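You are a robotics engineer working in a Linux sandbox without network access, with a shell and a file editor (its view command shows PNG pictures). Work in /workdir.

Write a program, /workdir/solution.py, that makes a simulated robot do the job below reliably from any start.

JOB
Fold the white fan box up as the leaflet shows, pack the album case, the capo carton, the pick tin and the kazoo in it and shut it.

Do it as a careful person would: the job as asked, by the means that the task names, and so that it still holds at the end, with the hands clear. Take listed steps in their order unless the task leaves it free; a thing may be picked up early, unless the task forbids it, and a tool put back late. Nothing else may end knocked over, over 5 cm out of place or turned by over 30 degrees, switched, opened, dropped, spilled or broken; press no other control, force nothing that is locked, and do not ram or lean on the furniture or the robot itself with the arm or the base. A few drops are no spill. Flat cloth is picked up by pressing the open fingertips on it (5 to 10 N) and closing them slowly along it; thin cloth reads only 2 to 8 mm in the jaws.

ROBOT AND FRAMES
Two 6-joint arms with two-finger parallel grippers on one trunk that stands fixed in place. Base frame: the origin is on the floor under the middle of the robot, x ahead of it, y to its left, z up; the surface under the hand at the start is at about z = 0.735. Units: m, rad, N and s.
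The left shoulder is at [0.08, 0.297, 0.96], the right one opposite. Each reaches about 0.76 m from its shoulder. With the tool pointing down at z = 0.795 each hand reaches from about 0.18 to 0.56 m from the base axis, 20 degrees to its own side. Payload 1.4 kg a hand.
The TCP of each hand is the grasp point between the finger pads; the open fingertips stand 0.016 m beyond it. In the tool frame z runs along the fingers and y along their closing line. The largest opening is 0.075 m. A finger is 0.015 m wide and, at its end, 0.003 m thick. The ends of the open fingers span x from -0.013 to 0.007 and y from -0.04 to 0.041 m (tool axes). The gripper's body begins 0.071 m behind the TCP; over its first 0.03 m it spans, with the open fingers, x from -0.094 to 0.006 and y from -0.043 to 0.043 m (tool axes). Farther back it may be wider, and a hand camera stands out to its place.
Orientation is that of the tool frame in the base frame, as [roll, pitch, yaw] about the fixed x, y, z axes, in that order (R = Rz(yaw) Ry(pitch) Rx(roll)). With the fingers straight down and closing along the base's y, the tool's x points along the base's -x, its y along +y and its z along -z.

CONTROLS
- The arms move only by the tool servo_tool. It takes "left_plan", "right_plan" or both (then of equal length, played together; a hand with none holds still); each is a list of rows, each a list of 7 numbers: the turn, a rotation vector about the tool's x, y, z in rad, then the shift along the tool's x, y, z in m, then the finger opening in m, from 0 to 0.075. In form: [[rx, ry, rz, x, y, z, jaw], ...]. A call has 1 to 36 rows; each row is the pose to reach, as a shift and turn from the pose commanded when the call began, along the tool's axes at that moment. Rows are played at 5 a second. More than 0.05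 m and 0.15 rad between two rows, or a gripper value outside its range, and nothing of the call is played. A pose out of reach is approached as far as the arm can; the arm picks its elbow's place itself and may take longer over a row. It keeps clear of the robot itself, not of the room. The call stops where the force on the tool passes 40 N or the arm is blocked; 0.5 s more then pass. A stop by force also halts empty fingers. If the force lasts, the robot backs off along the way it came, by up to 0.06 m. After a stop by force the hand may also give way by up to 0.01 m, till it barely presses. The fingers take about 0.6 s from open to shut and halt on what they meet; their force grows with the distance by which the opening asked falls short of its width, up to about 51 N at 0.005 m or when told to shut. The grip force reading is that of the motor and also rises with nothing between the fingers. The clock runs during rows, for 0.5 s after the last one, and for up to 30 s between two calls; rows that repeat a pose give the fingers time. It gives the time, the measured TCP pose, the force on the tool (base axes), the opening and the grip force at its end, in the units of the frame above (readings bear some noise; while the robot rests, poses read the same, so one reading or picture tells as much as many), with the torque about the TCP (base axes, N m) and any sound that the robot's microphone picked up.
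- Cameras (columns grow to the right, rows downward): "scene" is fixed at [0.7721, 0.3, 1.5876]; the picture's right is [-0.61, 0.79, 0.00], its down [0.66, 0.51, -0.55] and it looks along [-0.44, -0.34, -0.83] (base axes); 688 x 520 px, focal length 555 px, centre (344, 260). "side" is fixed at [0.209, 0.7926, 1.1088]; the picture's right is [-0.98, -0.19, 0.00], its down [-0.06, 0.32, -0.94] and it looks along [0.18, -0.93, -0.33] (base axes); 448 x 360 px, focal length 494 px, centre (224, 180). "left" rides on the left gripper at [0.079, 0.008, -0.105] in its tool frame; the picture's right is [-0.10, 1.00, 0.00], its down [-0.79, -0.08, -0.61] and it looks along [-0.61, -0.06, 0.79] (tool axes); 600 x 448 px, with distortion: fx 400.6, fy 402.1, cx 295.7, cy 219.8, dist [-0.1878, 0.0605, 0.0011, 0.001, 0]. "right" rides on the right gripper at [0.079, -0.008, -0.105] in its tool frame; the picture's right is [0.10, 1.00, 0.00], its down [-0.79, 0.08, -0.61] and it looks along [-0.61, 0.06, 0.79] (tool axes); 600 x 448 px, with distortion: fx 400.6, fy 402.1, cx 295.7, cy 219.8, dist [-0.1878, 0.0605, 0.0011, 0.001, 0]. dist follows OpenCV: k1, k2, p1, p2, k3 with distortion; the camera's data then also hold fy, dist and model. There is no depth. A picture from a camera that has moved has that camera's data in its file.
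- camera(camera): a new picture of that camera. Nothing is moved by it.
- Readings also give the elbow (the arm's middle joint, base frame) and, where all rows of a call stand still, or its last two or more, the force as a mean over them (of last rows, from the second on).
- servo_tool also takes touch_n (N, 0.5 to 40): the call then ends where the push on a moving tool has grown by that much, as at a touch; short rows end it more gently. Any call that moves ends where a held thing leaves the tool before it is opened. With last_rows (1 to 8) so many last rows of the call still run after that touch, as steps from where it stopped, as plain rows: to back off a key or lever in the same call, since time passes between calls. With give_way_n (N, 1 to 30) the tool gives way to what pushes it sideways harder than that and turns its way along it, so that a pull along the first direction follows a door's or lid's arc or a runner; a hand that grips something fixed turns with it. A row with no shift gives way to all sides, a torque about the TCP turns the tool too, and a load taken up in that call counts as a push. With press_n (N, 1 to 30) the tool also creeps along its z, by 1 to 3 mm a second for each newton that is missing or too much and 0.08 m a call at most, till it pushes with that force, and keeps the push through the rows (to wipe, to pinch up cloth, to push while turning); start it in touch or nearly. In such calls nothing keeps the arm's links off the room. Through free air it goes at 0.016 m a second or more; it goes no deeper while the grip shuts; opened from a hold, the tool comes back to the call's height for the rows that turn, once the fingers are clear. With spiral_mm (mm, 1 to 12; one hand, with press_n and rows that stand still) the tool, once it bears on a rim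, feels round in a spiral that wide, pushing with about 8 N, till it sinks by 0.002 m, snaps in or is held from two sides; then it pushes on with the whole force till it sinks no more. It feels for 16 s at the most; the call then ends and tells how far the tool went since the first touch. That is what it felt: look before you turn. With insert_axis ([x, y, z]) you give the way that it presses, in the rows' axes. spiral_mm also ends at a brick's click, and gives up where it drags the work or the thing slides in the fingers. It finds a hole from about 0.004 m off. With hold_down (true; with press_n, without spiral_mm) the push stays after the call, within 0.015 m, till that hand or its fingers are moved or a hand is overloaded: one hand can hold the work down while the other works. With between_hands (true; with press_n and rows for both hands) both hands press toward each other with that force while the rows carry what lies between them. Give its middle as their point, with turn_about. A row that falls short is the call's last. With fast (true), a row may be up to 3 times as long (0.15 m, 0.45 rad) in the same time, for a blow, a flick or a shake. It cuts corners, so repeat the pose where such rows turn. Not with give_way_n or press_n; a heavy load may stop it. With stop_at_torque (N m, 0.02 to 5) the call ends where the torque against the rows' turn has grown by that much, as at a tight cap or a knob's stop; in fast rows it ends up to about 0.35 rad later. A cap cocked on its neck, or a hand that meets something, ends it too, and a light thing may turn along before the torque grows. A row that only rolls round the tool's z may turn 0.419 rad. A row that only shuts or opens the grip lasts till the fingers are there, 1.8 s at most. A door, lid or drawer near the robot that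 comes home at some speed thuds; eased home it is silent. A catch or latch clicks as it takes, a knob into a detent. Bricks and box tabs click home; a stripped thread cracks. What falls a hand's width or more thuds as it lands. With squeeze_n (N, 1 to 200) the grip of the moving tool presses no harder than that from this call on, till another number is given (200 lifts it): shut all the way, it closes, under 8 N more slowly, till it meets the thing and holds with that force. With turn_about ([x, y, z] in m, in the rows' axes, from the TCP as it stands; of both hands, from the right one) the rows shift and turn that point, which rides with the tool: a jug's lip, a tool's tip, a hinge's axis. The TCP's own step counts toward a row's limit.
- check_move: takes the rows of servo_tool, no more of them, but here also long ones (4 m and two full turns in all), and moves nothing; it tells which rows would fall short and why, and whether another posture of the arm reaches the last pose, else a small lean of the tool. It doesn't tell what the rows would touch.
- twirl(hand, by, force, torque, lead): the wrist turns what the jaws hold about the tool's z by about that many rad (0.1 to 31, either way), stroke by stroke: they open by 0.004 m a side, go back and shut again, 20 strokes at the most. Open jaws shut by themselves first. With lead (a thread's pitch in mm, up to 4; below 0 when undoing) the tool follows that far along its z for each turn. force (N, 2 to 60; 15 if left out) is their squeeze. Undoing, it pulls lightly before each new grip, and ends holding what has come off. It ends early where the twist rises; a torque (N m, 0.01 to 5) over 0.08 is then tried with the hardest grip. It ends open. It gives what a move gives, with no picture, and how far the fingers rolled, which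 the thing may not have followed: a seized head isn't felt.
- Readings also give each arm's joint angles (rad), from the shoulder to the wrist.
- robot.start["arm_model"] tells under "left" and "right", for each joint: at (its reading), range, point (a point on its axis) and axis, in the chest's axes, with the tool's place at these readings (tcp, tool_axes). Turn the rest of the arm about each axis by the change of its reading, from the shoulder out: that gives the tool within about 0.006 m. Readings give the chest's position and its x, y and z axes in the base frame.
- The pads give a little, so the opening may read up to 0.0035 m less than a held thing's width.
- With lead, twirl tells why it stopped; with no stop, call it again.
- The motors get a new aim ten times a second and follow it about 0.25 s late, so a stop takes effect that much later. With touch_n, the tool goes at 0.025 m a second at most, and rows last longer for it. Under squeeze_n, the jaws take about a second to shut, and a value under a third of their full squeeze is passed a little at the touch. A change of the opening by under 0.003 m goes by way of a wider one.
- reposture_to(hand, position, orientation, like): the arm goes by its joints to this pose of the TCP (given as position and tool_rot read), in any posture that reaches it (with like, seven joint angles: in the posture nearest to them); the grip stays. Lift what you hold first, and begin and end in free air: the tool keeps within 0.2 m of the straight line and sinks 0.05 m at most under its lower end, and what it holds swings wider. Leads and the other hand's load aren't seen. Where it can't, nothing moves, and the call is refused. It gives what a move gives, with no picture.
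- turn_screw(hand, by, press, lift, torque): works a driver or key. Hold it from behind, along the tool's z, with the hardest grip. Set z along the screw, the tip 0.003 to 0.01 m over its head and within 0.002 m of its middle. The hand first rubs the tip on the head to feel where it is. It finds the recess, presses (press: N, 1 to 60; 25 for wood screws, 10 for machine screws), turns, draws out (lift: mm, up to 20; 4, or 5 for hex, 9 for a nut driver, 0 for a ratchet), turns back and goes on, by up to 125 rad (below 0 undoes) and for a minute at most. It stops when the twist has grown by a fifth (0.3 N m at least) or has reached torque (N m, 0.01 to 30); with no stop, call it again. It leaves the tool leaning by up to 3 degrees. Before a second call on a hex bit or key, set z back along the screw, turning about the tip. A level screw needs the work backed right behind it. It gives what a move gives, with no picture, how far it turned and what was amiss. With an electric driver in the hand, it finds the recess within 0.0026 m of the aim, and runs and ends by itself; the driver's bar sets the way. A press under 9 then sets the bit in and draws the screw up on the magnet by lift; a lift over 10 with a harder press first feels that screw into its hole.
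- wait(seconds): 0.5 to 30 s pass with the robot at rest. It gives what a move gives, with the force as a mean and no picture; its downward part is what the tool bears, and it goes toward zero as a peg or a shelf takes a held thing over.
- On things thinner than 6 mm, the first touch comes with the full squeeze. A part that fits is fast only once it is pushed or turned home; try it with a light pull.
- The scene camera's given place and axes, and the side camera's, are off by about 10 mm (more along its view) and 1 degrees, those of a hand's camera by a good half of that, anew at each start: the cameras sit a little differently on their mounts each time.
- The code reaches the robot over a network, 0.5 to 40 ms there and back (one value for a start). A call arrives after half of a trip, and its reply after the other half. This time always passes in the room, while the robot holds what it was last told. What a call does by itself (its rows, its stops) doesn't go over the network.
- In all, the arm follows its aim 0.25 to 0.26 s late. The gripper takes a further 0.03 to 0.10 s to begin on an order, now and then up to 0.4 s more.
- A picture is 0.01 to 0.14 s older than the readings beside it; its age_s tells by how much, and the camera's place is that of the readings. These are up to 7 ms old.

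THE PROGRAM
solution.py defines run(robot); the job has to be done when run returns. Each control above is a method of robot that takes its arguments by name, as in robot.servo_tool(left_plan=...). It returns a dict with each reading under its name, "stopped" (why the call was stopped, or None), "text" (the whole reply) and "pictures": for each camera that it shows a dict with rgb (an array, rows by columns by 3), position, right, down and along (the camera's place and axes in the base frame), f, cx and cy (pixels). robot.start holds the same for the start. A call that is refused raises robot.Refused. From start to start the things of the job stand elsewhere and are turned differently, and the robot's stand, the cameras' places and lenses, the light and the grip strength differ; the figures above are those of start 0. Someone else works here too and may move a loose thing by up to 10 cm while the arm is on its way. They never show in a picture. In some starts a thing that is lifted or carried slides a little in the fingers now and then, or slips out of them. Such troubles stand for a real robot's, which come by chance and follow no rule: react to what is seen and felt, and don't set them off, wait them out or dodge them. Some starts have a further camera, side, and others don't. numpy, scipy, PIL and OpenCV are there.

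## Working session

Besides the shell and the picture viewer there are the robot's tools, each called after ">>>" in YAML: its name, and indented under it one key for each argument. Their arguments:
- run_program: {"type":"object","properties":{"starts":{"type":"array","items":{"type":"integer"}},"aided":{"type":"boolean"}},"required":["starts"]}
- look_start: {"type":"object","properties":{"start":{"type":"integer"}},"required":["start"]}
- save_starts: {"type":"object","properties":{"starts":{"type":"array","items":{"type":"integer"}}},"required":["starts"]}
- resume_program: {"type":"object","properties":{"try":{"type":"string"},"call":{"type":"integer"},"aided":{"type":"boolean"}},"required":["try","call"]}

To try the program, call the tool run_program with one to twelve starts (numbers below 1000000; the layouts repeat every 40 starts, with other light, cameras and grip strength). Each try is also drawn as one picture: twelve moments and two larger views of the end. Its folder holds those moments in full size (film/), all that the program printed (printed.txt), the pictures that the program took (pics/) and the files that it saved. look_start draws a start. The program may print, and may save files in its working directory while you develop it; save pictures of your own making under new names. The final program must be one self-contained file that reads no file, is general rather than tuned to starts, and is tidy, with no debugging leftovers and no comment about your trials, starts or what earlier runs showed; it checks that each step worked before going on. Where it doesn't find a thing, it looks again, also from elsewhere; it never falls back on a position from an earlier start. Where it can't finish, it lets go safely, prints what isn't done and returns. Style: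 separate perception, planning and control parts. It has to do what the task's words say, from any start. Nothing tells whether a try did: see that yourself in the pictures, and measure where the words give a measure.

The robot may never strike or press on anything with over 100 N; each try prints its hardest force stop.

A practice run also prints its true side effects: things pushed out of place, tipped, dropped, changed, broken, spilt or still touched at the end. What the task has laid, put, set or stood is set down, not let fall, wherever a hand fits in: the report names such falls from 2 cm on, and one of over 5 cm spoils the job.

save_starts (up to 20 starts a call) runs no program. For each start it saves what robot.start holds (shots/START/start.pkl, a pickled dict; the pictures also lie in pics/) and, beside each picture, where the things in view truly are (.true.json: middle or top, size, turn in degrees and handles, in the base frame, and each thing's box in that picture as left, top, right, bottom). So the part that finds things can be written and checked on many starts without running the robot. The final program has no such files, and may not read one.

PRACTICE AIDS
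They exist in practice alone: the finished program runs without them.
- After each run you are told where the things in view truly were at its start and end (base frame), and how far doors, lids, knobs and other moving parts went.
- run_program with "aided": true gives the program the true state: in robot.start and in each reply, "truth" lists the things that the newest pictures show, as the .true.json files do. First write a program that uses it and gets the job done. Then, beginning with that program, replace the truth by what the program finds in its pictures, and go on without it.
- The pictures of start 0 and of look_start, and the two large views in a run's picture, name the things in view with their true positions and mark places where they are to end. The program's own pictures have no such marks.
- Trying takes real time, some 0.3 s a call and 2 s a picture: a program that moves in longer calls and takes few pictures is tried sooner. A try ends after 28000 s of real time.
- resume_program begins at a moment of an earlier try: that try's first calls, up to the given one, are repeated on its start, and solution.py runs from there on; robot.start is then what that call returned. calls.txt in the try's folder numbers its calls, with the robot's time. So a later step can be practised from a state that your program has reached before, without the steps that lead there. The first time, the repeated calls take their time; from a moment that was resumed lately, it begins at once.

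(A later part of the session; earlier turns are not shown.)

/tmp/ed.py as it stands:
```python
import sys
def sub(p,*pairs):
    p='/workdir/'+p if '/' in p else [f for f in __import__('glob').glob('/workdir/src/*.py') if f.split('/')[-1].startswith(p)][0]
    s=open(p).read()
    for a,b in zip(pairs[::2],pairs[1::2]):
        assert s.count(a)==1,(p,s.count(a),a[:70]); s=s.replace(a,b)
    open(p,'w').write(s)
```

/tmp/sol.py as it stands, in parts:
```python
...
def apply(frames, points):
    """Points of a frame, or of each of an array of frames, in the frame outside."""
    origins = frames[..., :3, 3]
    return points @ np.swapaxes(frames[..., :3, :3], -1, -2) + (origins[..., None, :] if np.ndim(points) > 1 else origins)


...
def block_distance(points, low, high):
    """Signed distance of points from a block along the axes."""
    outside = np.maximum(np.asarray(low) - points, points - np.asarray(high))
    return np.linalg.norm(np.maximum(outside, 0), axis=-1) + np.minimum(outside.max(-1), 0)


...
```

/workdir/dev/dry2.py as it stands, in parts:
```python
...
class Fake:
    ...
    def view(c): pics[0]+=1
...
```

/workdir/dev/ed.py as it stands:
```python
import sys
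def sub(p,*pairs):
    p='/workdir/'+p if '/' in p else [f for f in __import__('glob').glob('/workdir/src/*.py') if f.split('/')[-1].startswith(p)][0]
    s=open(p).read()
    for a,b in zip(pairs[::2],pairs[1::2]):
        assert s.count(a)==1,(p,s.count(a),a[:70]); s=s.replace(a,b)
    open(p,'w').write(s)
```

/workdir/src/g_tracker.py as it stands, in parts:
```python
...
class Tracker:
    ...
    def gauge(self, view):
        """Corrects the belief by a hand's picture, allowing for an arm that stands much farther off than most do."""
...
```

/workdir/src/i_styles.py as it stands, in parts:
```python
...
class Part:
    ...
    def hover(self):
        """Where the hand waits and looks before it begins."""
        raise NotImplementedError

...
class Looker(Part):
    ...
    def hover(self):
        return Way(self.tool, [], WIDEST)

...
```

```bash
cd /workdir; cat dev/harness.py; cat dev/lc.py; cat dev/stub.sh; cat src/b_arm.py | sed -n 1,150p
```

```text
"""development wrapper: logging, truth comparison, checkpoints"""
import sys,pickle,time,traceback,types,os,shutil,glob
import numpy as np
np.set_printoptions(precision=1,suppress=True,linewidth=200)
TN={'far wall':'left side','near wall':'right side','far front ear':'left front ear','far back ear':'left back ear','near front ear':'right front ear','near back ear':'right back ear','far wing':'left lid wing','near wing':'right lid wing','flap':'lid flap','front wall':'front wall','wall top':'wall top','inner wall':'inner wall','back wall':'back wall','lid':'lid'}
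SH={'far wall':'FS','near wall':'NS','far front ear':'ffe','far back ear':'fbe','near front ear':'nfe','near back ear':'nbe','far wing':'fw','near wing':'nw','flap':'F','front wall':'FW','wall top':'WT','inner wall':'IW','back wall':'BW','lid':'L','base':'T'}
def truth_state(th):
    b=th.get('white fan box')
    if not b: return None,{}
    yaw=(b['yaw'])%360-180; t=b.get('tilt',0); f={n:th['white fan box '+m]['now'] for n,m in TN.items() if 'now' in th.get('white fan box '+m,{})}
    f['base']=t if t>3 else 0
    if 'back wall' in f: f['back wall']-=f['base']
    back=81.5*(1-np.cos(np.radians(f['base'])))
    return np.array([b['centre'][0]*1e3-np.sin(np.radians(yaw))*back,b['centre'][1]*1e3+np.cos(np.radians(yaw))*back,yaw]),f
import builtins
TRACE=[]
def print(*a):
    if not TRACE: TRACE.append(open('trace.txt','w'))
    builtins.print(*a,file=TRACE[0],flush=True)
class Proxy:
    def __init__(s,robot): s.r=robot; s.start=robot.start; s.Refused=robot.Refused; s.n=0; s.th={}; s.calls=[]; s.note(robot.start)
    def note(s,r): s.th.update({t['name']:t for t in r.get('truth',[])}); s.now={t['name'] for t in r.get('truth',[])}
    def __getattr__(s,name):
        def call(**k):
            r=getattr(s.r,name)(**k); s.n+=1; s.note(r)
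            fr=[f'{f.name}:{f.lineno}' for f in traceback.extract_stack()[:-1] if f.filename.endswith(('m_fold.py','n_pack.py','o_job.py'))][-1:]
            s.calls.append(dict(n=s.n,name=name,at=fr,r={a:b for a,b in r.items() if a not in('pictures','truth')},truth=truth_state(s.th),aim={h:s.job.rig.aimed(h).tool for h in('left','right')} if hasattr(s,'job') and 'job' in s.__dict__ else None,box=s.job.tracker.box if 'job' in s.__dict__ else None,belief=s.job.tracker.belief.mean.copy() if 'job' in s.__dict__ else None))
            for l in r.get('text','').split('\n'):
                if l.startswith(('stopped','heard')) or 'out of reach' in l: print(f'  [{s.n}]',fr,l[:150])
            return r
        return call
def launch(robot,resume=None,until=None,cheat=False,hook=None,verbose=0,patience=99,calls=9999):
    os.makedirs('src',exist_ok=True)
    for f in glob.glob('/workdir/src/*.py'): shutil.copy(f,'src')
    sys.path.insert(0,os.path.abspath('src')); sys.dont_write_bytecode=True
    import o_job as J
    P=Proxy(robot); looks=[]
    if resume:
        st=pickle.load(open(resume,'rb')); P.start=dict(robot.start,**st['readings']); P.start['pictures']={c:None for c in st['cams']}; P.n=st['n']; P.th=st['th']
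    job=J.Job(P); P.job=job
    if resume:
        job.tracker.__dict__.update(st['tracker']); job.rig.arms=st['arms']; job.planner.room=st['room']; job.planner.maps=st['maps'] if st.get('ver')==VER() else {}
        job.list_steps_order=st['order']; job.planner.stages={n:job.planner.stages[n] for n in (*[o for o in st['order'] if o in job.planner.stages],*job.planner.stages)}
        keep=dict(job.planner.stages); al={s[0]:s for s in job.list_steps()}; job.planner.stages=keep; job.steps=[al[n] for n in al if n not in st['done']]
        for k,v in st.get('extra',{}).items(): setattr(job,k,v)
    done=list(st['done']) if resume else []
    T=job.tracker; correct=T.correct
    def logged(views,doubts=()):
        before=pickle.dumps(T.__dict__ and {k:v for k,v in T.__dict__.items() if not callable(v)}); ok=correct(views,doubts); tb,tf=truth_state(P.th)
        looks.append(dict(n=P.n,tracker=before,views=[(v.camera,v.src) for v in views],doubts=doubts,truth=(tb,tf),ok=ok,th=dict(P.th)))
        f=T.folds; last=logged.__dict__.setdefault('last',{}); ch=[n for n in f if abs(f[n]-last.get(n,0))>4 or (n in tf and abs(f[n]-tf[n])>4 and abs(f[n]-tf[n]-last.get('e'+n,0))>2)]
        for n in ch: last[n]=f[n]; last['e'+n]=f[n]-tf.get(n,f[n])
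        e=T.belief['box']-tb if tb is not None else np.zeros(3); jump=np.abs(e-last.get('e',np.zeros(3)))*[1,1,2]; last['e']=e
        if ch or not ok or jump.max()>3 or verbose: print(f" [{P.n}] {'+'.join(v.camera[0]+v.camera[1]*(v.camera[0]=='s') for v in views)} {'' if ok else 'LOST '}box {T.belief['box'].round().astype(int)} e{e}",' '.join(f"{SH[n]}={f[n]:.0f}"+(f"/{tf[n]:.0f}" if n in tf else '') for n in ch))
        if cheat and tb is not None:
            for n in tf:
                if abs(f[n]-tf[n])>9: T.belief.reset(n,tf[n],3); print('   cheat',n)
        return ok
    T.correct=logged
    def view(camera):
        pic=P.camera(camera=camera)['pictures'][camera]; v=J.View(camera,pic,job.rig.readings); import cv2
        v.src=({k:(cv2.imencode('.png',np.asarray(x))[1] if k=='rgb' else x) for k,x in pic.items()},{k:x for k,x in job.rig.readings.items() if k not in('pictures','truth')}); return v
    job.rig.view=view
    insist=job.insist
    def step(name,skill,tries):
        pickle.dump(dict(tracker={k:v for k,v in T.__dict__.items() if not callable(v)},arms=job.rig.arms,room=job.planner.room,maps=job.planner.maps,ver=VER(),order=list(job.planner.stages),done=list(done),n=P.n,th=P.th,cams=job.fixed_cameras,readings={k:x for k,x in job.rig.readings.items() if k not in('pictures','truth')},extra={k:getattr(job,k) for k in('goods','handled','settled','released') if hasattr(job,k)}),open(name.replace(' ','_')+'.pkl','wb'))
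        if name==until: raise SystemExit
        print(f'{name} @{P.n} t{job.rig.readings.get("time",0):.0f}')
        def tried(n):
            count.append(1)
            if len(count)>patience+{'wall':8,'wing':10,'flap':8}.get(n.split()[-1],0)*(n not in('front wall','back wall','inner wall')) or P.n>calls: print('impatient'); raise SystemExit
            try: return skill(n)
            except J.Interrupted as e: print('  interrupted:',str(e)[:60]); raise
        count=[]
        insist(name,tried,tries); done.append(name)
    job.insist=step
    carry=job.carry
    def carried(goal): print('  carry to',goal); return carry(goal)
    job.carry=carried
    gr=job.get_ready
    def ready(task):
        parts=gr(task); d=' '.join(describe(p) for p in parts)
        if d!=ready.__dict__.get('d'): print('  ',d)
        ready.d=d; return parts
    job.get_ready=ready
    ng=job.note_good
    def noted(good,view,middle,span):
        s=ng(good,view,middle,span); t=P.th.get(good.name); o=''
        if s and t: o=f" e{np.r_[s.frame[:2,3]-np.array(t['centre'][:2])*1e3,J.wrap(J.place_of(s.frame)[2]-t['yaw']-90,180)].round().astype(int)}"
        tb=truth_state(P.th)[0]
        if t and tb is not None:
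            q=J.apply(J.inverse(J.on_table(tb)),np.array(t['centre'])*1e3)
            if np.abs(q[:2]).max()<100: o+=f" inbox{np.r_[q,J.wrap(t['yaw']+90-tb[2]+45,180)-45].round().astype(int)} tilt{t.get('tilt')}"
        looks.append(dict(n=P.n,good=good.name,tracker=pickle.dumps({k:v for k,v in T.__dict__.items() if not callable(v)}),views=[(view.camera,view.src)],middle=middle,span=span,th=dict(P.th)))
        if verbose or not s or 'inbox' in o or (t and np.abs(s.frame[:2,3]-np.array(t['centre'][:2])*1e3).max()>12): print(f" [{P.n}] {view.camera[0]} {good.name[:4]} "+(f"{s.score:.2f}"+o if s else 'unseen'+o))
        return s
    job.note_good=noted
    ph=job.planner.plan_handling
    def planned(good,frame):
        parts=ph(good,frame); print('  ',' '.join(describe(p)[8:] for p in parts)); return parts
    job.planner.plan_handling=planned
    if hook: hook(job,J,P)
    try: job.work(); job.clear_hands(); print('DONE')
    except SystemExit: pass
    except Exception as e: m=('EXC',repr(e),[f'{f.name}:{f.lineno}' for f in traceback.extract_tb(e.__traceback__)][2:]); print(*m); builtins.print(*m)
    finally: pickle.dump(dict(looks=looks,calls=P.calls),open('log.pkl','wb')); print('end @',P.n)
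def describe(p):
    s=f'{type(p).__name__}-{p.hand[0]}'
    if hasattr(p,'stance'): return s+f'(f{p.stance.facing} l{p.stance.lean:.0f}'+(f' t{p.tilt})' if hasattr(p,'good') else ')')
    a=p.axes; return s+'(y%.0f %.0f %.0f)'%(np.degrees(np.arctan2(-a[0,1],a[1,1])),*np.degrees(np.arcsin(a[:2,2])))
def VER():
    import hashlib; return hashlib.md5(b''.join(open(f'/workdir/src/{n}.py','rb').read() for n in('i_styles','j_planner'))).hexdigest()
"""lc.py run from to : calls with truth; fingertip (reading-corrected, no flex) in the true box frame"""
import sys,pickle; sys.path[:0]=['/workdir/src','/workdir/dev']
from o_job import *
from harness import SH
np.set_printoptions(precision=0,suppress=True,linewidth=220)
L=pickle.load(open(f'/workdir/runs/{sys.argv[1]}/log.pkl','rb')); last={}; lp={}
for c in L['calls']:
    tb,tf=c['truth']; r=c['r']; ch={n:a for n,a in tf.items() if abs(a-last.get(n,0))>1.5}; last.update(ch)
    if not int(sys.argv[2])<=c['n']<=int(sys.argv[3]) or c['name']=='camera': continue
    b=first_belief(); b.mean[:]=c['belief']; s=''
    for h in HANDS:
        t=true_posture(b,h,joints_for(h,tool_reading(r,h))).tool; tip=apply(inverse(c['box'])@t,TIP_Z*Z); aim=apply(inverse(c['box'])@c['aim'][h],TIP_Z*Z)
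        k=(tuple(aim.round()),round(r[h+'_width'],3),tuple((tip/3).round()))
        if k!=lp.get(h): s+=f" {h[0].upper()} tip{tip} aim{aim} F{np.array(r[h+'_contact_force'])@c['box'][:3,:3]} w{r[h+'_width']*1e3:.1f} g{r[h+'_grip_force']:.0f}"
        lp[h]=k
    print(c['n'],''.join(c['at']),'t%.0f'%r['time'],s,'|',tb,'e',(place_of(c['box'])-tb).round(1) if tb is not None else '',' '.join(f'{SH[n]}={a:.0f}' for n,a in ch.items()),r.get('stopped') or '')
#!/bin/bash
printf "import sys; sys.path.insert(0,'/workdir/dev'); import harness\ndef run(robot): harness.launch(robot, $1)\n" > /workdir/solution.py
from a_geometry import *
# ======================================================================================================================
# Model of the arms
# ======================================================================================================================

HANDS = ("left", "right")
SIDE = {"left": 1.0, "right": -1.0}
OTHER = {"left": "right", "right": "left"}
ARM_BASE = {hand: np.array([60.0, 300.0 * SIDE[hand], 960.0]) for hand in HANDS}
SHOULDER, UPPER_ARM, FOREARM, FOREARM_OFFSET, WRIST = 20.0, 264.0, 245.0, 60.0, 73.7
TOOL_OFFSET = np.array([44.0, 0.0, 166.8])
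JOINT_LOW = np.array([-2.583, -1.536, 0.035, -1.536, 0.035, -2.059])
JOINT_HIGH = np.array([3.019, 2.059, 3.054, 1.536, 3.107, 2.059])
WIDEST = 75.0
TIP_Z = 16.0
FINGER_SECTIONS = np.array([(16, -8, 3), (-11, -27, 7.6), (-37, -48, 19), (-55, -85, 24)])   # z, least x, thickness

BORNE_MASSES = np.triu(np.ones((6, 6)))[:, 1:] * [1.3, 0.9, 0.45, 0.4, 0.55]  # kg of each link that each joint bears
JOINT_FLEX = np.radians([0.02, 0.02, 0.14, 0.14, 0.14, 0.14]) / 1000      # rad for each N mm that the readings miss
JOINT_GIVE = JOINT_FLEX + 1e-3 / np.array([80, 80, 80, 12, 12, 10])       # rad for each N mm in all

# Blocks that hold the arm's bodies: link, lower corner, upper corner.
ARM_BLOCKS = (
    ("tool", (-94, -50, -100), (6, 50, -71)), ("tool", (-78, -34, -145), (-10, 34, -100)),
    ("tool", (70, -22, -130), (100, 22, -100)), ("roll", (-30, -30, -30), (30, 30, 30)),
    ("wrist", (-75, -30, 40), (-30, 30, 105)), ("wrist", (-30, -35, -30), (30, 35, 40)),
    ("forearm", (-90, -33, 0), (-30, 33, 245)), ("upper arm", (-35, -40, -30), (35, 40, 300)))
MOUNTING_PLATE = ((-120, -456, 793), (175, 456, 858))
LEFT_TURRET = ((0, 238, 858), (100, 362, 1075))


class Posture:
    """An arm at given joint angles, or at each of an array of them: its links, its joints' places and their axes."""

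    def __init__(self, hand, joints):
        self.hand, self.joints = hand, joints
        side = SIDE[hand]
        turret = poses_about(2, -side * joints[..., 0], ARM_BASE[hand])
        upper_arm = turret @ poses_about(1, joints[..., 1], SHOULDER * X)
        forearm = upper_arm @ poses_about(1, joints[..., 2], UPPER_ARM * Z)
        wrist = forearm @ poses_about(1, joints[..., 3], FOREARM * Z - FOREARM_OFFSET * X)
        roll = wrist @ poses_about(0, -side * (joints[..., 4] - np.pi / 2), WRIST * Z)
        self.tool = roll @ poses_about(2, -side * joints[..., 5]) @ pose(position=TOOL_OFFSET)
        self.links = {"upper arm": upper_arm, "forearm": forearm, "wrist": wrist, "roll": roll, "tool": self.tool}
        chain = ((turret, 2, -side), (upper_arm, 1, 1), (forearm, 1, 1), (wrist, 1, 1), (roll, 0, -side), (roll, 2, -side))
        self.places = np.stack([frame[..., :3, 3] for frame, _, _ in chain], -2)
        self.axes = np.stack([sign * frame[..., :3, axis] for frame, axis, sign in chain], -2)

    def tool_motions(self):
        """Speed and spin of the TCP, a row for each joint."""
        return np.concatenate([np.cross(self.axes, self.tool[..., None, :3, 3] - self.places), self.axes], -1)

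    def torques(self, wrench):
        """What the joints bear when the tool pushes with this force and moment about the TCP."""
        return (self.tool_motions() @ wrench[..., None])[..., 0]

    def weight_torques(self):
        """The torque of the arm's own weight on each joint, in N m."""
        places = self.places
        hand = places[..., 4:5, :] + self.tool[..., None, :3, 2] * [[20], [80]]
        centres = np.concatenate([(places[..., 1:4, :] + places[..., 2:5, :]) / 2, hand], -2)
        levers = BORNE_MASSES @ centres - BORNE_MASSES.sum(1)[:, None] * places
        return 9.81e-3 * (self.axes[..., 1] * levers[..., 0] - self.axes[..., 0] * levers[..., 1])

    def friction_band(self):
        """How far each joint stays behind its command."""
        return np.radians([0.26, 0.17, 0.55, 0.35, 0.42, 0.46] + np.abs(self.weight_torques()) * [0, 0.08, 0, 0, 0, 0])


def joints_for(hand, tool):
    """Joint angles for a tool pose, or for an array of them. Beyond the arm's reach the elbow passes its limit."""
    side, axes = SIDE[hand], tool[..., :3, :3]
    centre = tool[..., :3, 3] - axes @ TOOL_OFFSET - ARM_BASE[hand]
    heading = np.arctan2(centre[..., 1], centre[..., 0])
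    axes = poses_about(2, -heading)[..., :3, :3] @ axes
    pitch = np.arctan2(axes[..., 0, 2], axes[..., 2, 2]) % (2 * np.pi)
    swing = np.arcsin(np.clip(axes[..., 1, 2], -1, 1))
    roll = np.arctan2(axes[..., 1, 0], axes[..., 1, 1])
    out = np.hypot(centre[..., 0], centre[..., 1]) - SHOULDER - WRIST * np.sin(pitch)
    up = centre[..., 2] - WRIST * np.cos(pitch)
    forearm = np.hypot(FOREARM, FOREARM_OFFSET)
    cosine = (out ** 2 + up ** 2 - UPPER_ARM ** 2 - forearm ** 2) / (2 * UPPER_ARM * forearm)
    bend = np.arccos(np.clip(cosine, -1, 1))
    lift = np.arctan2(out, up) - np.arctan2(forearm * np.sin(bend), UPPER_ARM + forearm * np.cos(bend))
    elbow = bend + np.arctan2(FOREARM_OFFSET, FOREARM) - np.maximum(0, cosine - 1)
    return np.stack([-side * heading, lift, elbow, pitch - lift - elbow, np.pi / 2 + side * swing, -side * roll], -1)


def reach_margin(joints):
    """About how many mm the tool can go on before a joint comes to its limit or the arm is stretched."""
    bend = joints[..., 2] - np.arctan2(FOREARM_OFFSET, FOREARM)
    limits = np.minimum(joints - JOINT_LOW, JOINT_HIGH - joints).min(-1)
    return np.minimum(200 * (limits - 0.03), np.where(bend > 0, 64 * bend ** 2, 129 * bend) - 4)


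def nearest_reachable(hand, joints):
    """Joint angles within their ranges that leave the fingertips in place as far as that can be done."""
    low, high = np.maximum(JOINT_LOW, [-4, -4, 0.33, -4, -4, -4]) + 0.01, JOINT_HIGH - 0.01
    wanted = Posture(hand, joints).tool
    for _ in range(5):
        free = (joints > low) & (joints < high)
        if free.all():
            break
        posture = Posture(hand, np.clip(joints, low, high))
        tip = apply(posture.tool, TIP_Z * Z)
        slopes = np.hstack([np.cross(posture.axes, tip - posture.places), 40 * posture.axes]) * free[:, None]
        miss = np.r_[apply(wanted, TIP_Z * Z) - tip, 40 * rotation_vector(wanted[:3, :3] @ posture.tool[:3, :3].T)]
        joints = posture.joints + np.linalg.lstsq(slopes.T, miss, rcond=None)[0]
    return np.clip(joints, low, high)


def finger_points(opening, sign, heights=FINGER_SECTIONS[:, 0]):
    """Corners of one finger, a blade that widens from its tip, in the tool frame."""
    backs, thicknesses = (np.interp(-heights, -FINGER_SECTIONS[:, 0], FINGER_SECTIONS[:, k]) for k in (1, 2))
    return np.array([(x, sign * (opening / 2 + y), z) for z, back, thickness in zip(heights, backs, thicknesses)
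                     for x in (6, back) for y in (0, thickness)], float)


def hand_blocks(opening):
    """Blocks that hold a gripper from the roots of its fingers on, in the tool frame."""
    roots = ((-94, -opening / 2 - 27, -90), (-22, opening / 2 + 27, -54))
    return [roots] + [(low, high) for link, low, high in ARM_BLOCKS if link == "tool"]


def block_points(low, high, spacing):
    """Points on the edges of a block."""
    points = grid(*(np.linspace(a, b, 2 + int((b - a) / spacing)) for a, b in zip(low, high)))
    return points[(np.isclose(points, low) | np.isclose(points, high)).sum(1) > 1]


BLOCK_POINTS = [block_points(low, high, 40) for _, low, high in ARM_BLOCKS]


def arm_distance(first, second):
    """The gap between two arms, for a pair of postures or for each of an array of pairs."""
    gaps = []
    for one, other in ((first, second), (second, first)):
        cloud = np.concatenate([apply(one.links[block[0]], points) for block, points in zip(ARM_BLOCKS, BLOCK_POINTS)], -2)
        gaps += [block_distance(within(other.links[link], cloud), low, high).min(-1) for link, low, high in ARM_BLOCKS]
    return np.min(gaps, 0)


HAND_CLOUD = np.vstack([*BLOCK_POINTS[:3], grid([-4], (-40, 40), (TIP_Z, -30))])


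def body_distance(tools):
    """The gap from a hand to the plate that the arms stand on and to their turrets."""
    points = apply(tools, HAND_CLOUD)
    points[..., 1] = np.abs(points[..., 1])
    return np.minimum(block_distance(points, *MOUNTING_PLATE), block_distance(points, *LEFT_TURRET)).min(-1)
```

```bash
cd /workdir; head -c 2500 runs/101_start15/trace.txt; python dev/lc.py 101_start15 14 22 | cut -c1-400
```

```text
 [3] sc box [ 301 -237    2] e[14.8 10.5  0.3] 
 [5] r box [ 289 -243    2] e[3.1 4.8 0.3] 
 [7] r box [ 282 -245    2] e[-3.6  3.  -0.4] 
  [19] ['work:42'] left hand out of reach, approached as far as the arm can: row 14 (row 14: the arm would meet the robot's body; short by 0.005 m and 0.017 rad)
 [22] sc box [ 301 -237    2] e[14.8 10.8  0.3] 
 [24] r box [ 289 -243    2] e[3.  4.9 0.3] 
  [38] ['work:42'] left hand out of reach, approached as far as the arm can: row 14 (row 14: the arm would meet the robot's body; short by 0.006 m and 0.017 rad)
 [41] sc box [ 301 -237    2] e[14.7 10.7  0.3] 
 [43] r box [ 289 -243    2] e[3.  4.8 0.3] 
 [45] r box [ 283 -245    2] e[-3.4  3.1 -0.3] 
  [57] ['work:42'] left hand out of reach, approached as far as the arm can: row 14 (row 14: the arm would meet the robot's body; short by 0.004 m and 0.017 rad)
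 [60] sc box [ 301 -237    2] e[14.6 10.6  0.3] 
 [62] r box [ 289 -243    2] e[3.3 4.9 0.3] 
 [64] r box [ 283 -245    2] e[-3.4  3.1 -0.3] 
  [76] ['work:42'] left hand out of reach, approached as far as the arm can: row 15 (row 15: the arm would meet the robot's body; short by 0.017 m and 0.052 rad)
EXC Unfinished("the blank can't be measured") ['survey:182']
end @ 76
14 work:42 t36  L tip[  8. 638. 247.] aim[  8. 637. 248.] F[0. 0. 0.] w75.0 g0 R tip[ -17. -142.  249.] aim[ -18. -142.  249.] F[-0. -0. -1.] w75.0 g0 | [ 286. -248.    2.] e [-3.  0.  0.]  
15 work:42 t40  L tip[-106.  212.  169.] aim[-103.  213.  170.] F[ 0.  1. -0.] w75.0 g0 | [ 286. -248.    2.] e [-3.  0.  0.]  
17 work:42 t44  L tip[ 11. 220. 128.] aim[ 12. 219. 130.] F[ 0. -1.  0.] w75.0 g0 | [ 286. -248.    2.] e [-4.  1.  0.]  
19 work:42 t47  L tip[-221.  277.  207.] aim[-264.  331.  170.] F[-0. -2.  1.] w75.0 g0 | [ 286. -248.    2.] e [-4.  1.  0.]  
20 work:42 t50  L tip[  7. 640. 253.] aim[-221.  277.  207.] F[-1. -0. -0.] w75.0 g0 R tip[ -16. -142.  250.] aim[ -18. -142.  249.] F[-1. -0. -1.] w75.0 g0 | [ 286. -248.    2.] e [-4.  1.  0.]  
21 work:42 t50  L tip[  7. 640. 253.] aim[  8. 640. 254.] F[-0. -1. -1.] w75.0 g0 R tip[ -16. -139.  250.] aim[ -18. -142.  249.] F[ 1. -1.  1.] w75.0 g0 | [ 286. -248.    2.] e [-4.  1.  0.]  
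```

```bash
cd /workdir; grep -n "LEFT_TURRET\|MOUNTING_PLATE" src/*.py; ls runs/101_start15 runs/101_start15/film; grep -c . runs/101_start30/trace.txt; grep -v "^ \[.*box" runs/101_start30/trace.txt | cut -c1-200 | head; grep LOST runs/101_start30/trace.txt | head -5; python dev/lc.py 101_start30 3 21 | cut -c1-200
```

```text
src/b_arm.py:28:MOUNTING_PLATE = ((-120, -456, 793), (175, 456, 858))
src/b_arm.py:29:LEFT_TURRET = ((0, 238, 858), (100, 362, 1075))
src/b_arm.py:150:    return np.minimum(block_distance(points, *MOUNTING_PLATE), block_distance(points, *LEFT_TURRET)).min(-1)
src/e_vision.py:409:    pieces = [] if view.camera in HANDS else [corners(*MOUNTING_PLATE)]
src/j_planner.py:202:        return np.min([2 * self.room.clearance(points).min(1), block_distance(points, *MOUNTING_PLATE).min(1),
runs/101_start15:
calls.txt
film
film.png
log.pkl
pics
printed.txt
solution.py
src
trace.txt

runs/101_start15/film:
00_0s.png
01_9s.png
02_31s.png
03_47s.png
04_62s.png
05_78s.png
06_97s.png
07_109s.png
08_134s.png
09_144s.png
10_176s.png
11_188s.png
22
  [20] ['work:42'] left hand out of reach, approached as far as the arm can: row 13 (row 13: the arm would meet the robot's body; short by 0.018 m and 0.052 rad)
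  [40] ['work:42'] left hand out of reach, approached as far as the arm can: row 13 (row 13: the arm would meet the robot's body; short by 0.018 m and 0.052 rad)
  [60] ['work:42'] left hand out of reach, approached as far as the arm can: row 13 (row 13: the arm would meet the robot's body; short by 0.017 m and 0.052 rad)
  [80] ['work:42'] left hand out of reach, approached as far as the arm can: row 13 (row 13: the arm would meet the robot's body; short by 0.018 m and 0.052 rad)
EXC Unfinished("the blank can't be measured") ['survey:182']
end @ 80
 [5] r LOST box [ 274 -214    9] e[ -6.4 -13.1   0.1] 
 [17] l LOST box [ 278 -203    9] e[-2.4 -1.5 -0.2] 
 [25] r LOST box [ 273 -214    9] e[ -6.6 -13.4   0.1] 
 [37] l LOST box [ 277 -203    9] e[-2.9 -2.  -0.2] 
 [45] r LOST box [ 274 -214    9] e[ -6.4 -13.4   0.1] 
4 work:42 t10  L tip[ 91. 597. 246.] aim[ 90. 597. 248.] F[ 1.  1. -0.] w75.0 g0 R tip[-146.   80.  171.] aim[-146.   80.  170.] F[-0.  0.  0.] w75.0 g0 | [ 280. -201.    9.] e [ -6. -13.   0.]  
6 work:42 t16  R tip[ -34. -172.  247.] aim[ -31. -173.  249.] F[0. 0. 1.] w75.0 g0 | [ 280. -201.    9.] e [ -6. -13.   0.]  
7 work:42 t18  R tip[ -2. -47. 120.] aim[ -1. -48. 120.] F[1. 1. 1.] w75.0 g0 | [ 280. -201.    9.] e [ -6. -13.   0.]  
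9 work:42 t22  L tip[ 84. 587. 246.] aim[ 83. 587. 248.] F[2. 0. 2.] w75.0 g0 R tip[ -37. -136.   99.] aim[ -36. -137.  100.] F[1. 0. 1.] w75.0 g0 | [ 280. -201.    9.] e [-4. -3. -0.]  
11 work:42 t28  R tip[ -14. -133.  130.] aim[ -14. -132.  130.] F[-1.  1.  0.] w75.0 g0 | [ 280. -201.    9.] e [-3. -2. -0.]  
13 work:42 t34  L tip[ 83. 587. 246.] aim[ 82. 587. 248.] F[ 0. -0.  1.] w75.0 g0 R tip[ -89. -271.  109.] aim[ -89. -271.  110.] F[-1.  1. -1.] w75.0 g0 | [ 280. -201.    9.] e [-3. -2. -0.]  
15 work:42 t39  L tip[ 81. 586. 246.] aim[ 80. 586. 248.] F[1. 0. 0.] w75.0 g0 R tip[ -37. -184.  249.] aim[ -36. -184.  249.] F[ 0. -1.  1.] w75.0 g0 | [ 280. -201.    9.] e [-2. -2. -0.]  
16 work:42 t43  L tip[-104.  212.  169.] aim[-103.  213.  170.] F[-1.  1. -1.] w75.0 g0 | [ 280. -201.    9.] e [-2. -2. -0.]  
18 work:42 t47  L tip[ 12. 220. 129.] aim[ 12. 219. 130.] F[0. 1. 1.] w75.0 g0 | [ 280. -201.    9.] e [-2. -2. -0.]  
20 work:42 t51  L tip[-183.  232.  223.] aim[-264.  331.  170.] F[-0. -2.  1.] w75.0 g0 | [ 280. -201.    9.] e [-3. -1. -0.]  
21 work:42 t53  L tip[ 76. 591. 249.] aim[-183.  232.  223.] F[-1. -1. -1.] w75.0 g0 | [ 280. -201.    9.] e [-3. -1. -0.]  
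```

View /workdir/start0/pics/000_scene.png

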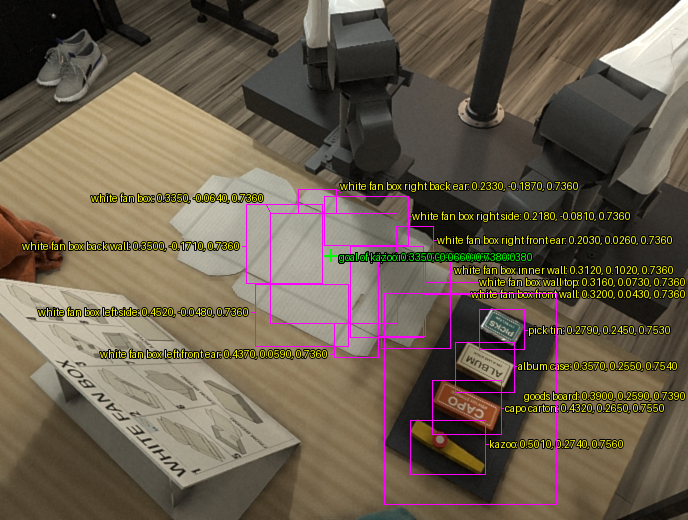

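```bash
cd /workdir; PYTHONPATH=dev:$PYTHONPATH python - <<'E'
from ed import sub
sub('b_','LEFT_TURRET = ((0, 238, 858), (100, 362, 1075))','TURRETS_AND_POST = ((-120, -362, 858), (100, 362, 1075))',
'''    """The gap from a hand to the plate that the arms stand on and to their turrets."""
    points = apply(tools, HAND_CLOUD)
    points[..., 1] = np.abs(points[..., 1])
    return np.minimum(block_distance(points, *MOUNTING_PLATE), block_distance(points, *LEFT_TURRET)).min(-1)''',
'''    """The gap from a hand to the plate that the arms stand on and to what else stands on it."""
    points = apply(tools, HAND_CLOUD)
    return np.minimum(block_distance(points, *MOUNTING_PLATE), block_distance(points, *TURRETS_AND_POST)).min(-1)''')
sub('l_','''        if worth < 0:
            return False
        self.hover(parts)
        return self.tracker.gauge(self.rig.view(hand))''','''        with suppress(Interrupted):
            if worth > 0:
                self.hover(parts)
                return self.tracker.gauge(self.rig.view(hand))
        return False''')
E
for s in 26 39; do echo == $s; sed -n '/^album case/,$p' runs/101_start$s/trace.txt | cut -c1-200; done
```

```text
== 26
album case @387 t944
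  carry to [370. -20. -10.]
 [393] l box [374 -25 -10] e[1.9 3.2 0.1] 
 [395] l albu 0.74 e[-12  10   1]
 [395] l capo 0.86 e[-13  10   1]
 [395] l kazo 0.55 e[-15  -4   1]
   l(f-1 l15 t0) l(f-1 l15 t0)
 [407] l box [376 -23  -9] e[3.4 5.1 0.6] BW=34/29
 [407] l albu 0.90 e[ 5  4 -5] inbox[ 10 -45  14  -1] tilt2
capo carton @407 t993
   l(f-1 l15 t0) l(f-1 l15 t0)
 [411] l capo 0.56 e[ 9 15 -1]
   l(f-1 l15 t0) l(f-1 l15 t0)
   l(f1 l15 t0) l(f-1 l15 t0)
 [426] l capo 0.96 e[14  5  0] inbox[-27  31  14 -90] tilt0
pick tin @426 t1030
   l(f1 l-8 t-12) l(f-1 l0 t-6)
  [433] ['carry_good:133'] left hand out of reach, approached as far as the arm can: row 17 (row 17: joint 6 at its end (1 is at the shoulder); short by 0.003 m and 0.087 rad)
  interrupted: a pose was out of reach
 [442] sc+l+r box [374 -23  -9] e[0.8 5.9 0.9] F=73/68
   l(f1 l0 t-12) l(f-1 l0 t-6)
  [449] ['carry_good:133'] left hand out of reach, approached as far as the arm can: row 17 (row 17: joint 6 at its end (1 is at the shoulder); short by 0.003 m and 0.087 rad)
  interrupted: a pose was out of reach
 [458] sc+l+r box [374 -22  -9] e[1.  6.6 0.9] F=77/68
   l(f1 l0 t-12) l(f-1 l0 t-6)
  [465] ['carry_good:133'] left hand out of reach, approached as far as the arm can: row 17 (row 17: joint 6 at its end (1 is at the shoulder); short by 0.003 m and 0.087 rad)
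  interrupted: a pose was out of reach
 [474] sc+l+r box [374 -22  -9] e[1.3 6.9 0.9] F=85/68 fw=76/85
impatient
end @ 474
== 39
album case @392 t996
   l(f-1 l29 t0) l(f-1 l29 t18)
   l(f-1 l29 t0) l(f-1 l29 t18)
 [411] l albu 0.86 e[-3  0 -6] inbox[ 14 -41  13   0] tilt0
   l(f1 l30 t-12) l(f-1 l22 t18)
 [413] l albu 0.91 e[-5  2 -8] inbox[ 14 -41  13   0] tilt0
capo carton @413 t1037
   l(f-1 l29 t0) l(f-1 l29 t0)
 [425] l capo 0.77 e[24  4  0] inbox[-31  30  14 -90] tilt0
   l(f-1 l29 t0) l(f-1 l29 t0)
 [427] l capo 0.84 e[17  6  0] inbox[-31  30  14 -90] tilt0
 [429] l capo 0.68 e[38  2  1] inbox[-31  30  14 -90] tilt0
   l(f-1 l29 t-6) l(f-1 l29 t0)
 [432] l capo 0.86 e[17  5  0] inbox[-31  30  14 -90] tilt0
   l(f-1 l29 t0) l(f-1 l29 t0)
 [434] l capo 0.81 e[20  4 -1] inbox[-31  30  14 -90] tilt0
 [436] l capo 0.71 e[34  3  1] inbox[-31  30  14 -90] tilt0
 [445] l box [ 410 -153   -3] e[-2.6  5.7 -0.7] 
 [445] l capo unseen inbox[-52  30  40 -90] tilt36
 [447] l capo 0.33 e[ 29 -23 -57] inbox[-52  30  40 -90] tilt36
pick tin @447 t1100
   l(f1 l7 t-12) l(f-1 l15 t18)
  [454] ['carry_good:133'] left hand out of reach, approached as far as the arm can: row 18 (row 18: joint 6 at its end (1 is at the shoulder); short by 0.003 m and 0.087 rad)
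  interrupted: a pose was out of reach
 [463] sc+l+r box [ 407 -153   -2] e[-6.3  5.9  0.2] 
   l(f1 l7 t-12) l(f-1 l15 t18)
  [470] ['carry_good:133'] left hand out of reach, approached as far as the arm can: row 18 (row 18: joint 6 at its end (1 is at the shoulder); short by 0.002 m and 0.087 rad)
  interrupted: a pose was out of reach
   l(f1 l7 t-12) l(f-1 l15 t18)
  [486] ['carry_good:133'] left hand out of reach, approached as far as the arm can: row 17 (row 17: joint 6 at its end (1 is at the shoulder); short by 0.003 m and 0.087 rad)
  interrupted: a pose was out of reach
impatient
end @ 495
```

```bash
cd /workdir; cat src/g_goods.py src/d_goods.py; cat dev/rg.py; python dev/rg.py 101_start39 425 427 429 445
```

```text
from d_goods import *
from f_room import *
# ======================================================================================================================
# Perception: the goods
# ======================================================================================================================

FINE_CELL = 2


@dataclass
class Sighting:
    frame: np.ndarray
    score: float           # how well the patch stands out, from 0 to 1


def disc(diameter):
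    return cv2.getStructuringElement(cv2.MORPH_ELLIPSE, (diameter, diameter))


def likeness_map(colour, white, sharpness, good):
    """From 0 to 1, how much each mm of a plane looks like a good, by the logs of its colours and of a white."""
    tints = colour[..., :2] - colour[..., 1:]
    misses = np.min([(((tints - tint[:2]) / tint[2:]) ** 2).sum(-1) for tint in good.tints], 0)
    tinted = cv2.morphologyEx(np.exp(-0.25 * misses ** 1.5).astype(np.float32), cv2.MORPH_CLOSE, disc(7))
    if not good.ink:
        return tinted
    green = colour[..., 1]
    ground = cv2.morphologyEx(green, cv2.MORPH_OPEN if good.ink > 0 else cv2.MORPH_CLOSE, disc(7))
    bright = np.clip((np.maximum(ground, green) - white + 1) / 0.3, 0, 1)
    glare = np.clip((ground - np.log(245)) / 0.04, 0, 1)
    printed = np.clip(2 * (green - ground) / (good.ink * sharpness * (1 - 0.6 * glare)) - 1, 0, 1) * bright
    if good.ink > 0:
        return tinted * cv2.dilate(printed, disc(31))
    # The pale good has the tint of the table and the card, so only the patch that its print encloses counts.
    patch = cv2.morphologyEx(printed, cv2.MORPH_CLOSE, disc(15)) * np.maximum(tinted, glare)
    return cv2.morphologyEx(patch.astype(np.float32), cv2.MORPH_OPEN, disc(15))


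def top_view(belief, view, frame, cells):
    """For a grid of points in a frame: the logs of their colours and of a white, the sharpness, and which are in sight."""
    eye = inverse(frame) @ camera_pose(belief, view)
    local = within(eye, cells)
    pixels = view.pixels(local)
    pixels_a_mm = view.focal[0] / length(eye[:3, 3])
    colour = np.log(cv2.GaussianBlur(view.rgb.astype(np.float32), (0, 0), max(0.7, 0.35 * pixels_a_mm)) + 8)
    seen = view.inside(pixels, 1) & (local[..., 2] > 30) & (view.read(free_pixels(belief, view, 2), pixels) > 0.5)
    return view.read(colour, pixels), np.percentile(colour[..., 1], 90), min(1.0, 0.8 * pixels_a_mm), seen


def rim_distance(good, points, place):
    """Signed distance of points from the outline of a good at x, y and yaw."""
    half = np.array(good.size[:2]) / 2
    return block_distance((points[..., :2] - place[:2]) @ turn(Z, place[2])[:2, :2], -half, half)


def footprint_filter(good, yaw):
    """Takes the mean within a good's outline, less the mean in a ring around it."""
    steps = FINE_CELL * np.arange(-36, 37)
    distances = rim_distance(good, grid(steps, steps), np.array([0, 0, yaw])).reshape(len(steps), -1)
    inside, ring = distances < -1, (distances > 4) & (distances < 12)
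    return (inside / inside.sum() - ring / ring.sum()).astype(np.float32)


def centred(good, points, values, place):
    """The place of a patch near a rough one, by its middle and its long axis."""
    for _ in range(3):
        weights = np.clip(values - 0.15, 1e-6, 0.5) * (rim_distance(good, points, place) < 8)
        spread = np.cov(points[:, :2].T, aweights=weights)
        yaw = angle_of(spread[1, 1] - spread[0, 0], -2 * spread[0, 1]) / 2
        place = np.r_[np.average(points[:, :2], 0, weights), place[2] + np.clip(wrap(yaw - place[2], 180), -4, 4)]
    # A patch that tapers has its middle between its ends.
    axis = turn(Z, place[2])[:2, 1]
    ends = np.percentile((points[weights > 0.5 * weights.max(), :2] - place[:2]) @ axis, (1, 99))
    return place + np.r_[ends.mean() * axis, 0]


def sight_good(belief, view, good, frame, span, is_open=lambda point: True):
    """Looks for a good that stands on the x-y plane of a frame, within a span of its origin, at open points."""
    steps = np.arange(-span - 70, span + 71)
    cells = grid(steps, steps, [good.tint_height]).reshape(len(steps), len(steps), 3)
    *looks, seen = top_view(belief, view, frame, cells)
    values, cells = (array[::FINE_CELL, ::FINE_CELL] for array in (likeness_map(*looks, good) * seen, cells))
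    yaws = np.arange(0, 180, 10)
    scores = np.array([cv2.filter2D(values, -1, footprint_filter(good, yaw)) for yaw in yaws])
    distances = np.linalg.norm(cells[..., :2], axis=-1) / span
    best = scores.max(0) * (distances <= 1) * is_open(apply(frame, cells))
    row, column = np.unravel_index((best * (1 - 0.25 * distances)).argmax(), best.shape)
    if best[row, column] < 0.33:
        return None
    near = np.linalg.norm(cells - cells[row, column], axis=-1) < 75
    place = np.r_[cells[row, column, :2], yaws[scores[:, row, column].argmax()]]
    place = centred(good, cells[near], values[near], place)
    return Sighting(frame @ pose(turn(Z, place[2]), (*place[:2], 0)), best[row, column])


def sight_resting_good(belief, room, view, good, middle, span):
    """The same for a good on the table, on the board or in the box, near a point."""
    plane = pose(position=(*middle[:2], room.ground(middle)))
    sighting = sight_good(belief, view, good, plane, span, room.is_open)
    if sighting:
        sight = apply(sighting.frame, good.tint_height * Z) - camera_pose(belief, view)[:3, 3]
        rise = room.ground(sighting.frame[:3, 3]) - plane[2, 3]
        sighting.frame = shifted(sighting.frame, sight / sight[2] * rise)
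    return sighting
from b_arm import *
from c_box import *
# ======================================================================================================================
# Model of the goods
# ======================================================================================================================


@dataclass(frozen=True)
class Good:
    """A block. Its frame lies under its middle, with x across it and y along it."""
    name: str
    size: tuple
    tints: tuple           # for each of its colours, the logs of red over green and of green over blue, and their spreads
    tint_height: float     # of the middle of what has these tints: its top, or its top and sides
    ink: float             # by how much its print is at least brighter than the ground, as a log
    slot: tuple            # u, v and yaw of its place in the box

    @property
    def corners(self):
        return corners((-0.5, -0.5, 0), (0.5, 0.5, 1)) * self.size

    @property
    def rim(self):
        return block_points((-self.size[0] / 2, -self.size[1] / 2, 0), (self.size[0] / 2, self.size[1] / 2, 0), 5)

    @property
    def place_in_box(self):
        return pose(turn(Z, self.slot[2]), (*self.slot[:2], CARD))


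# The slots leave room for the fingers beside each good when they are filled in this order, and for the wings and flap.
GOODS = {good.name: good for good in (
    Good("album case", (44, 80, 20), ((0.09, 0.19, 0.11, 0.13),), 20, -0.22, (9, -38, 0)),
    Good("capo carton", (40, 95, 22), ((0.62, 0.55, 0.17, 0.2),), 11, 0.3, (-26, 34, 90)),
    Good("pick tin", (46, 62, 18), ((-0.38, 0.05, 0.17, 0.14),), 18, 0.45, (-47, -32, 0)),
    Good("kazoo", (21, 114, 15), ((0.19, 1.1, 0.15, 0.29), (0.9, 0.17, 0.17, 0.13)), 7, 0, (56, -6, 0)))}
PACKING_SPACE = ((-84, -92, -10), (84, 68, 52))
"""replay looks at goods: rg.py run call..."""
import sys,pickle,glob; sys.path[:0]=['/workdir/src','/workdir/dev']; sys.dont_write_bytecode=True
from o_job import *
np.set_printoptions(precision=0,suppress=True,linewidth=200)
run=glob.glob(f'/workdir/runs/{sys.argv[1]}*')[0]; L=pickle.load(open(run+'/log.pkl','rb'))['looks']; room=pickle.load(open(sorted(p for p in glob.glob(run+'/*.pkl') if 'log' not in p)[0],'rb'))['room']
cols=[]
for a in sys.argv[2:]:
    n,_,nm=a.partition(':')
    l=[l for l in L if l['n']==int(n) and 'good' in l and l['good'].startswith(nm)][0]; B=pickle.loads(l['tracker'])['belief']; cam,(pic,rd)=l['views'][0]
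    v=View(cam,dict(pic,rgb=cv2.imdecode(pic['rgb'],1)),rd); g=GOODS[l['good']]; eye=camera_pose(B,v)
    s=sight_resting_good(B,room,v,g,l['middle'],l['span']); im=v.rgb.copy()
    st=np.arange(-150,150); ce=grid(st,st,[g.tint_height]).reshape(300,300,3); c,w,sh,se=top_view(B,v,pose(position=(*l['middle'][:2],room.ground(l['middle']))),ce); lk=likeness_map(c,w,sh,g)*se*0.7+0.3*np.exp(c[...,1])/263
    if not s: print(a,'none')
    else:
        t=l['th'][g.name]; print(a,round(s.score,2),np.r_[s.frame[:2,3]-np.array(t['centre'][:2])*1e3,wrap(place_of(s.frame)[2]-t['yaw']-90,180)])
        cv2.polylines(im,[v.pixels(apply(inverse(eye)@s.frame,g.corners[[1,3,7,5]])).astype(np.int32)],True,(255,0,255))
    cols.append(np.vstack([cv2.resize(x,(400,300)) for x in(im,np.dstack([(lk*255).astype(np.uint8)]*3))]))
cv2.imwrite('/workdir/dev/v/a.png',np.hstack(cols)[...,::-1])
425 0.77 [24.  4. -0.]
427 0.84 [17.  6. -0.]
429 0.68 [38.  2.  1.]
445 none
```

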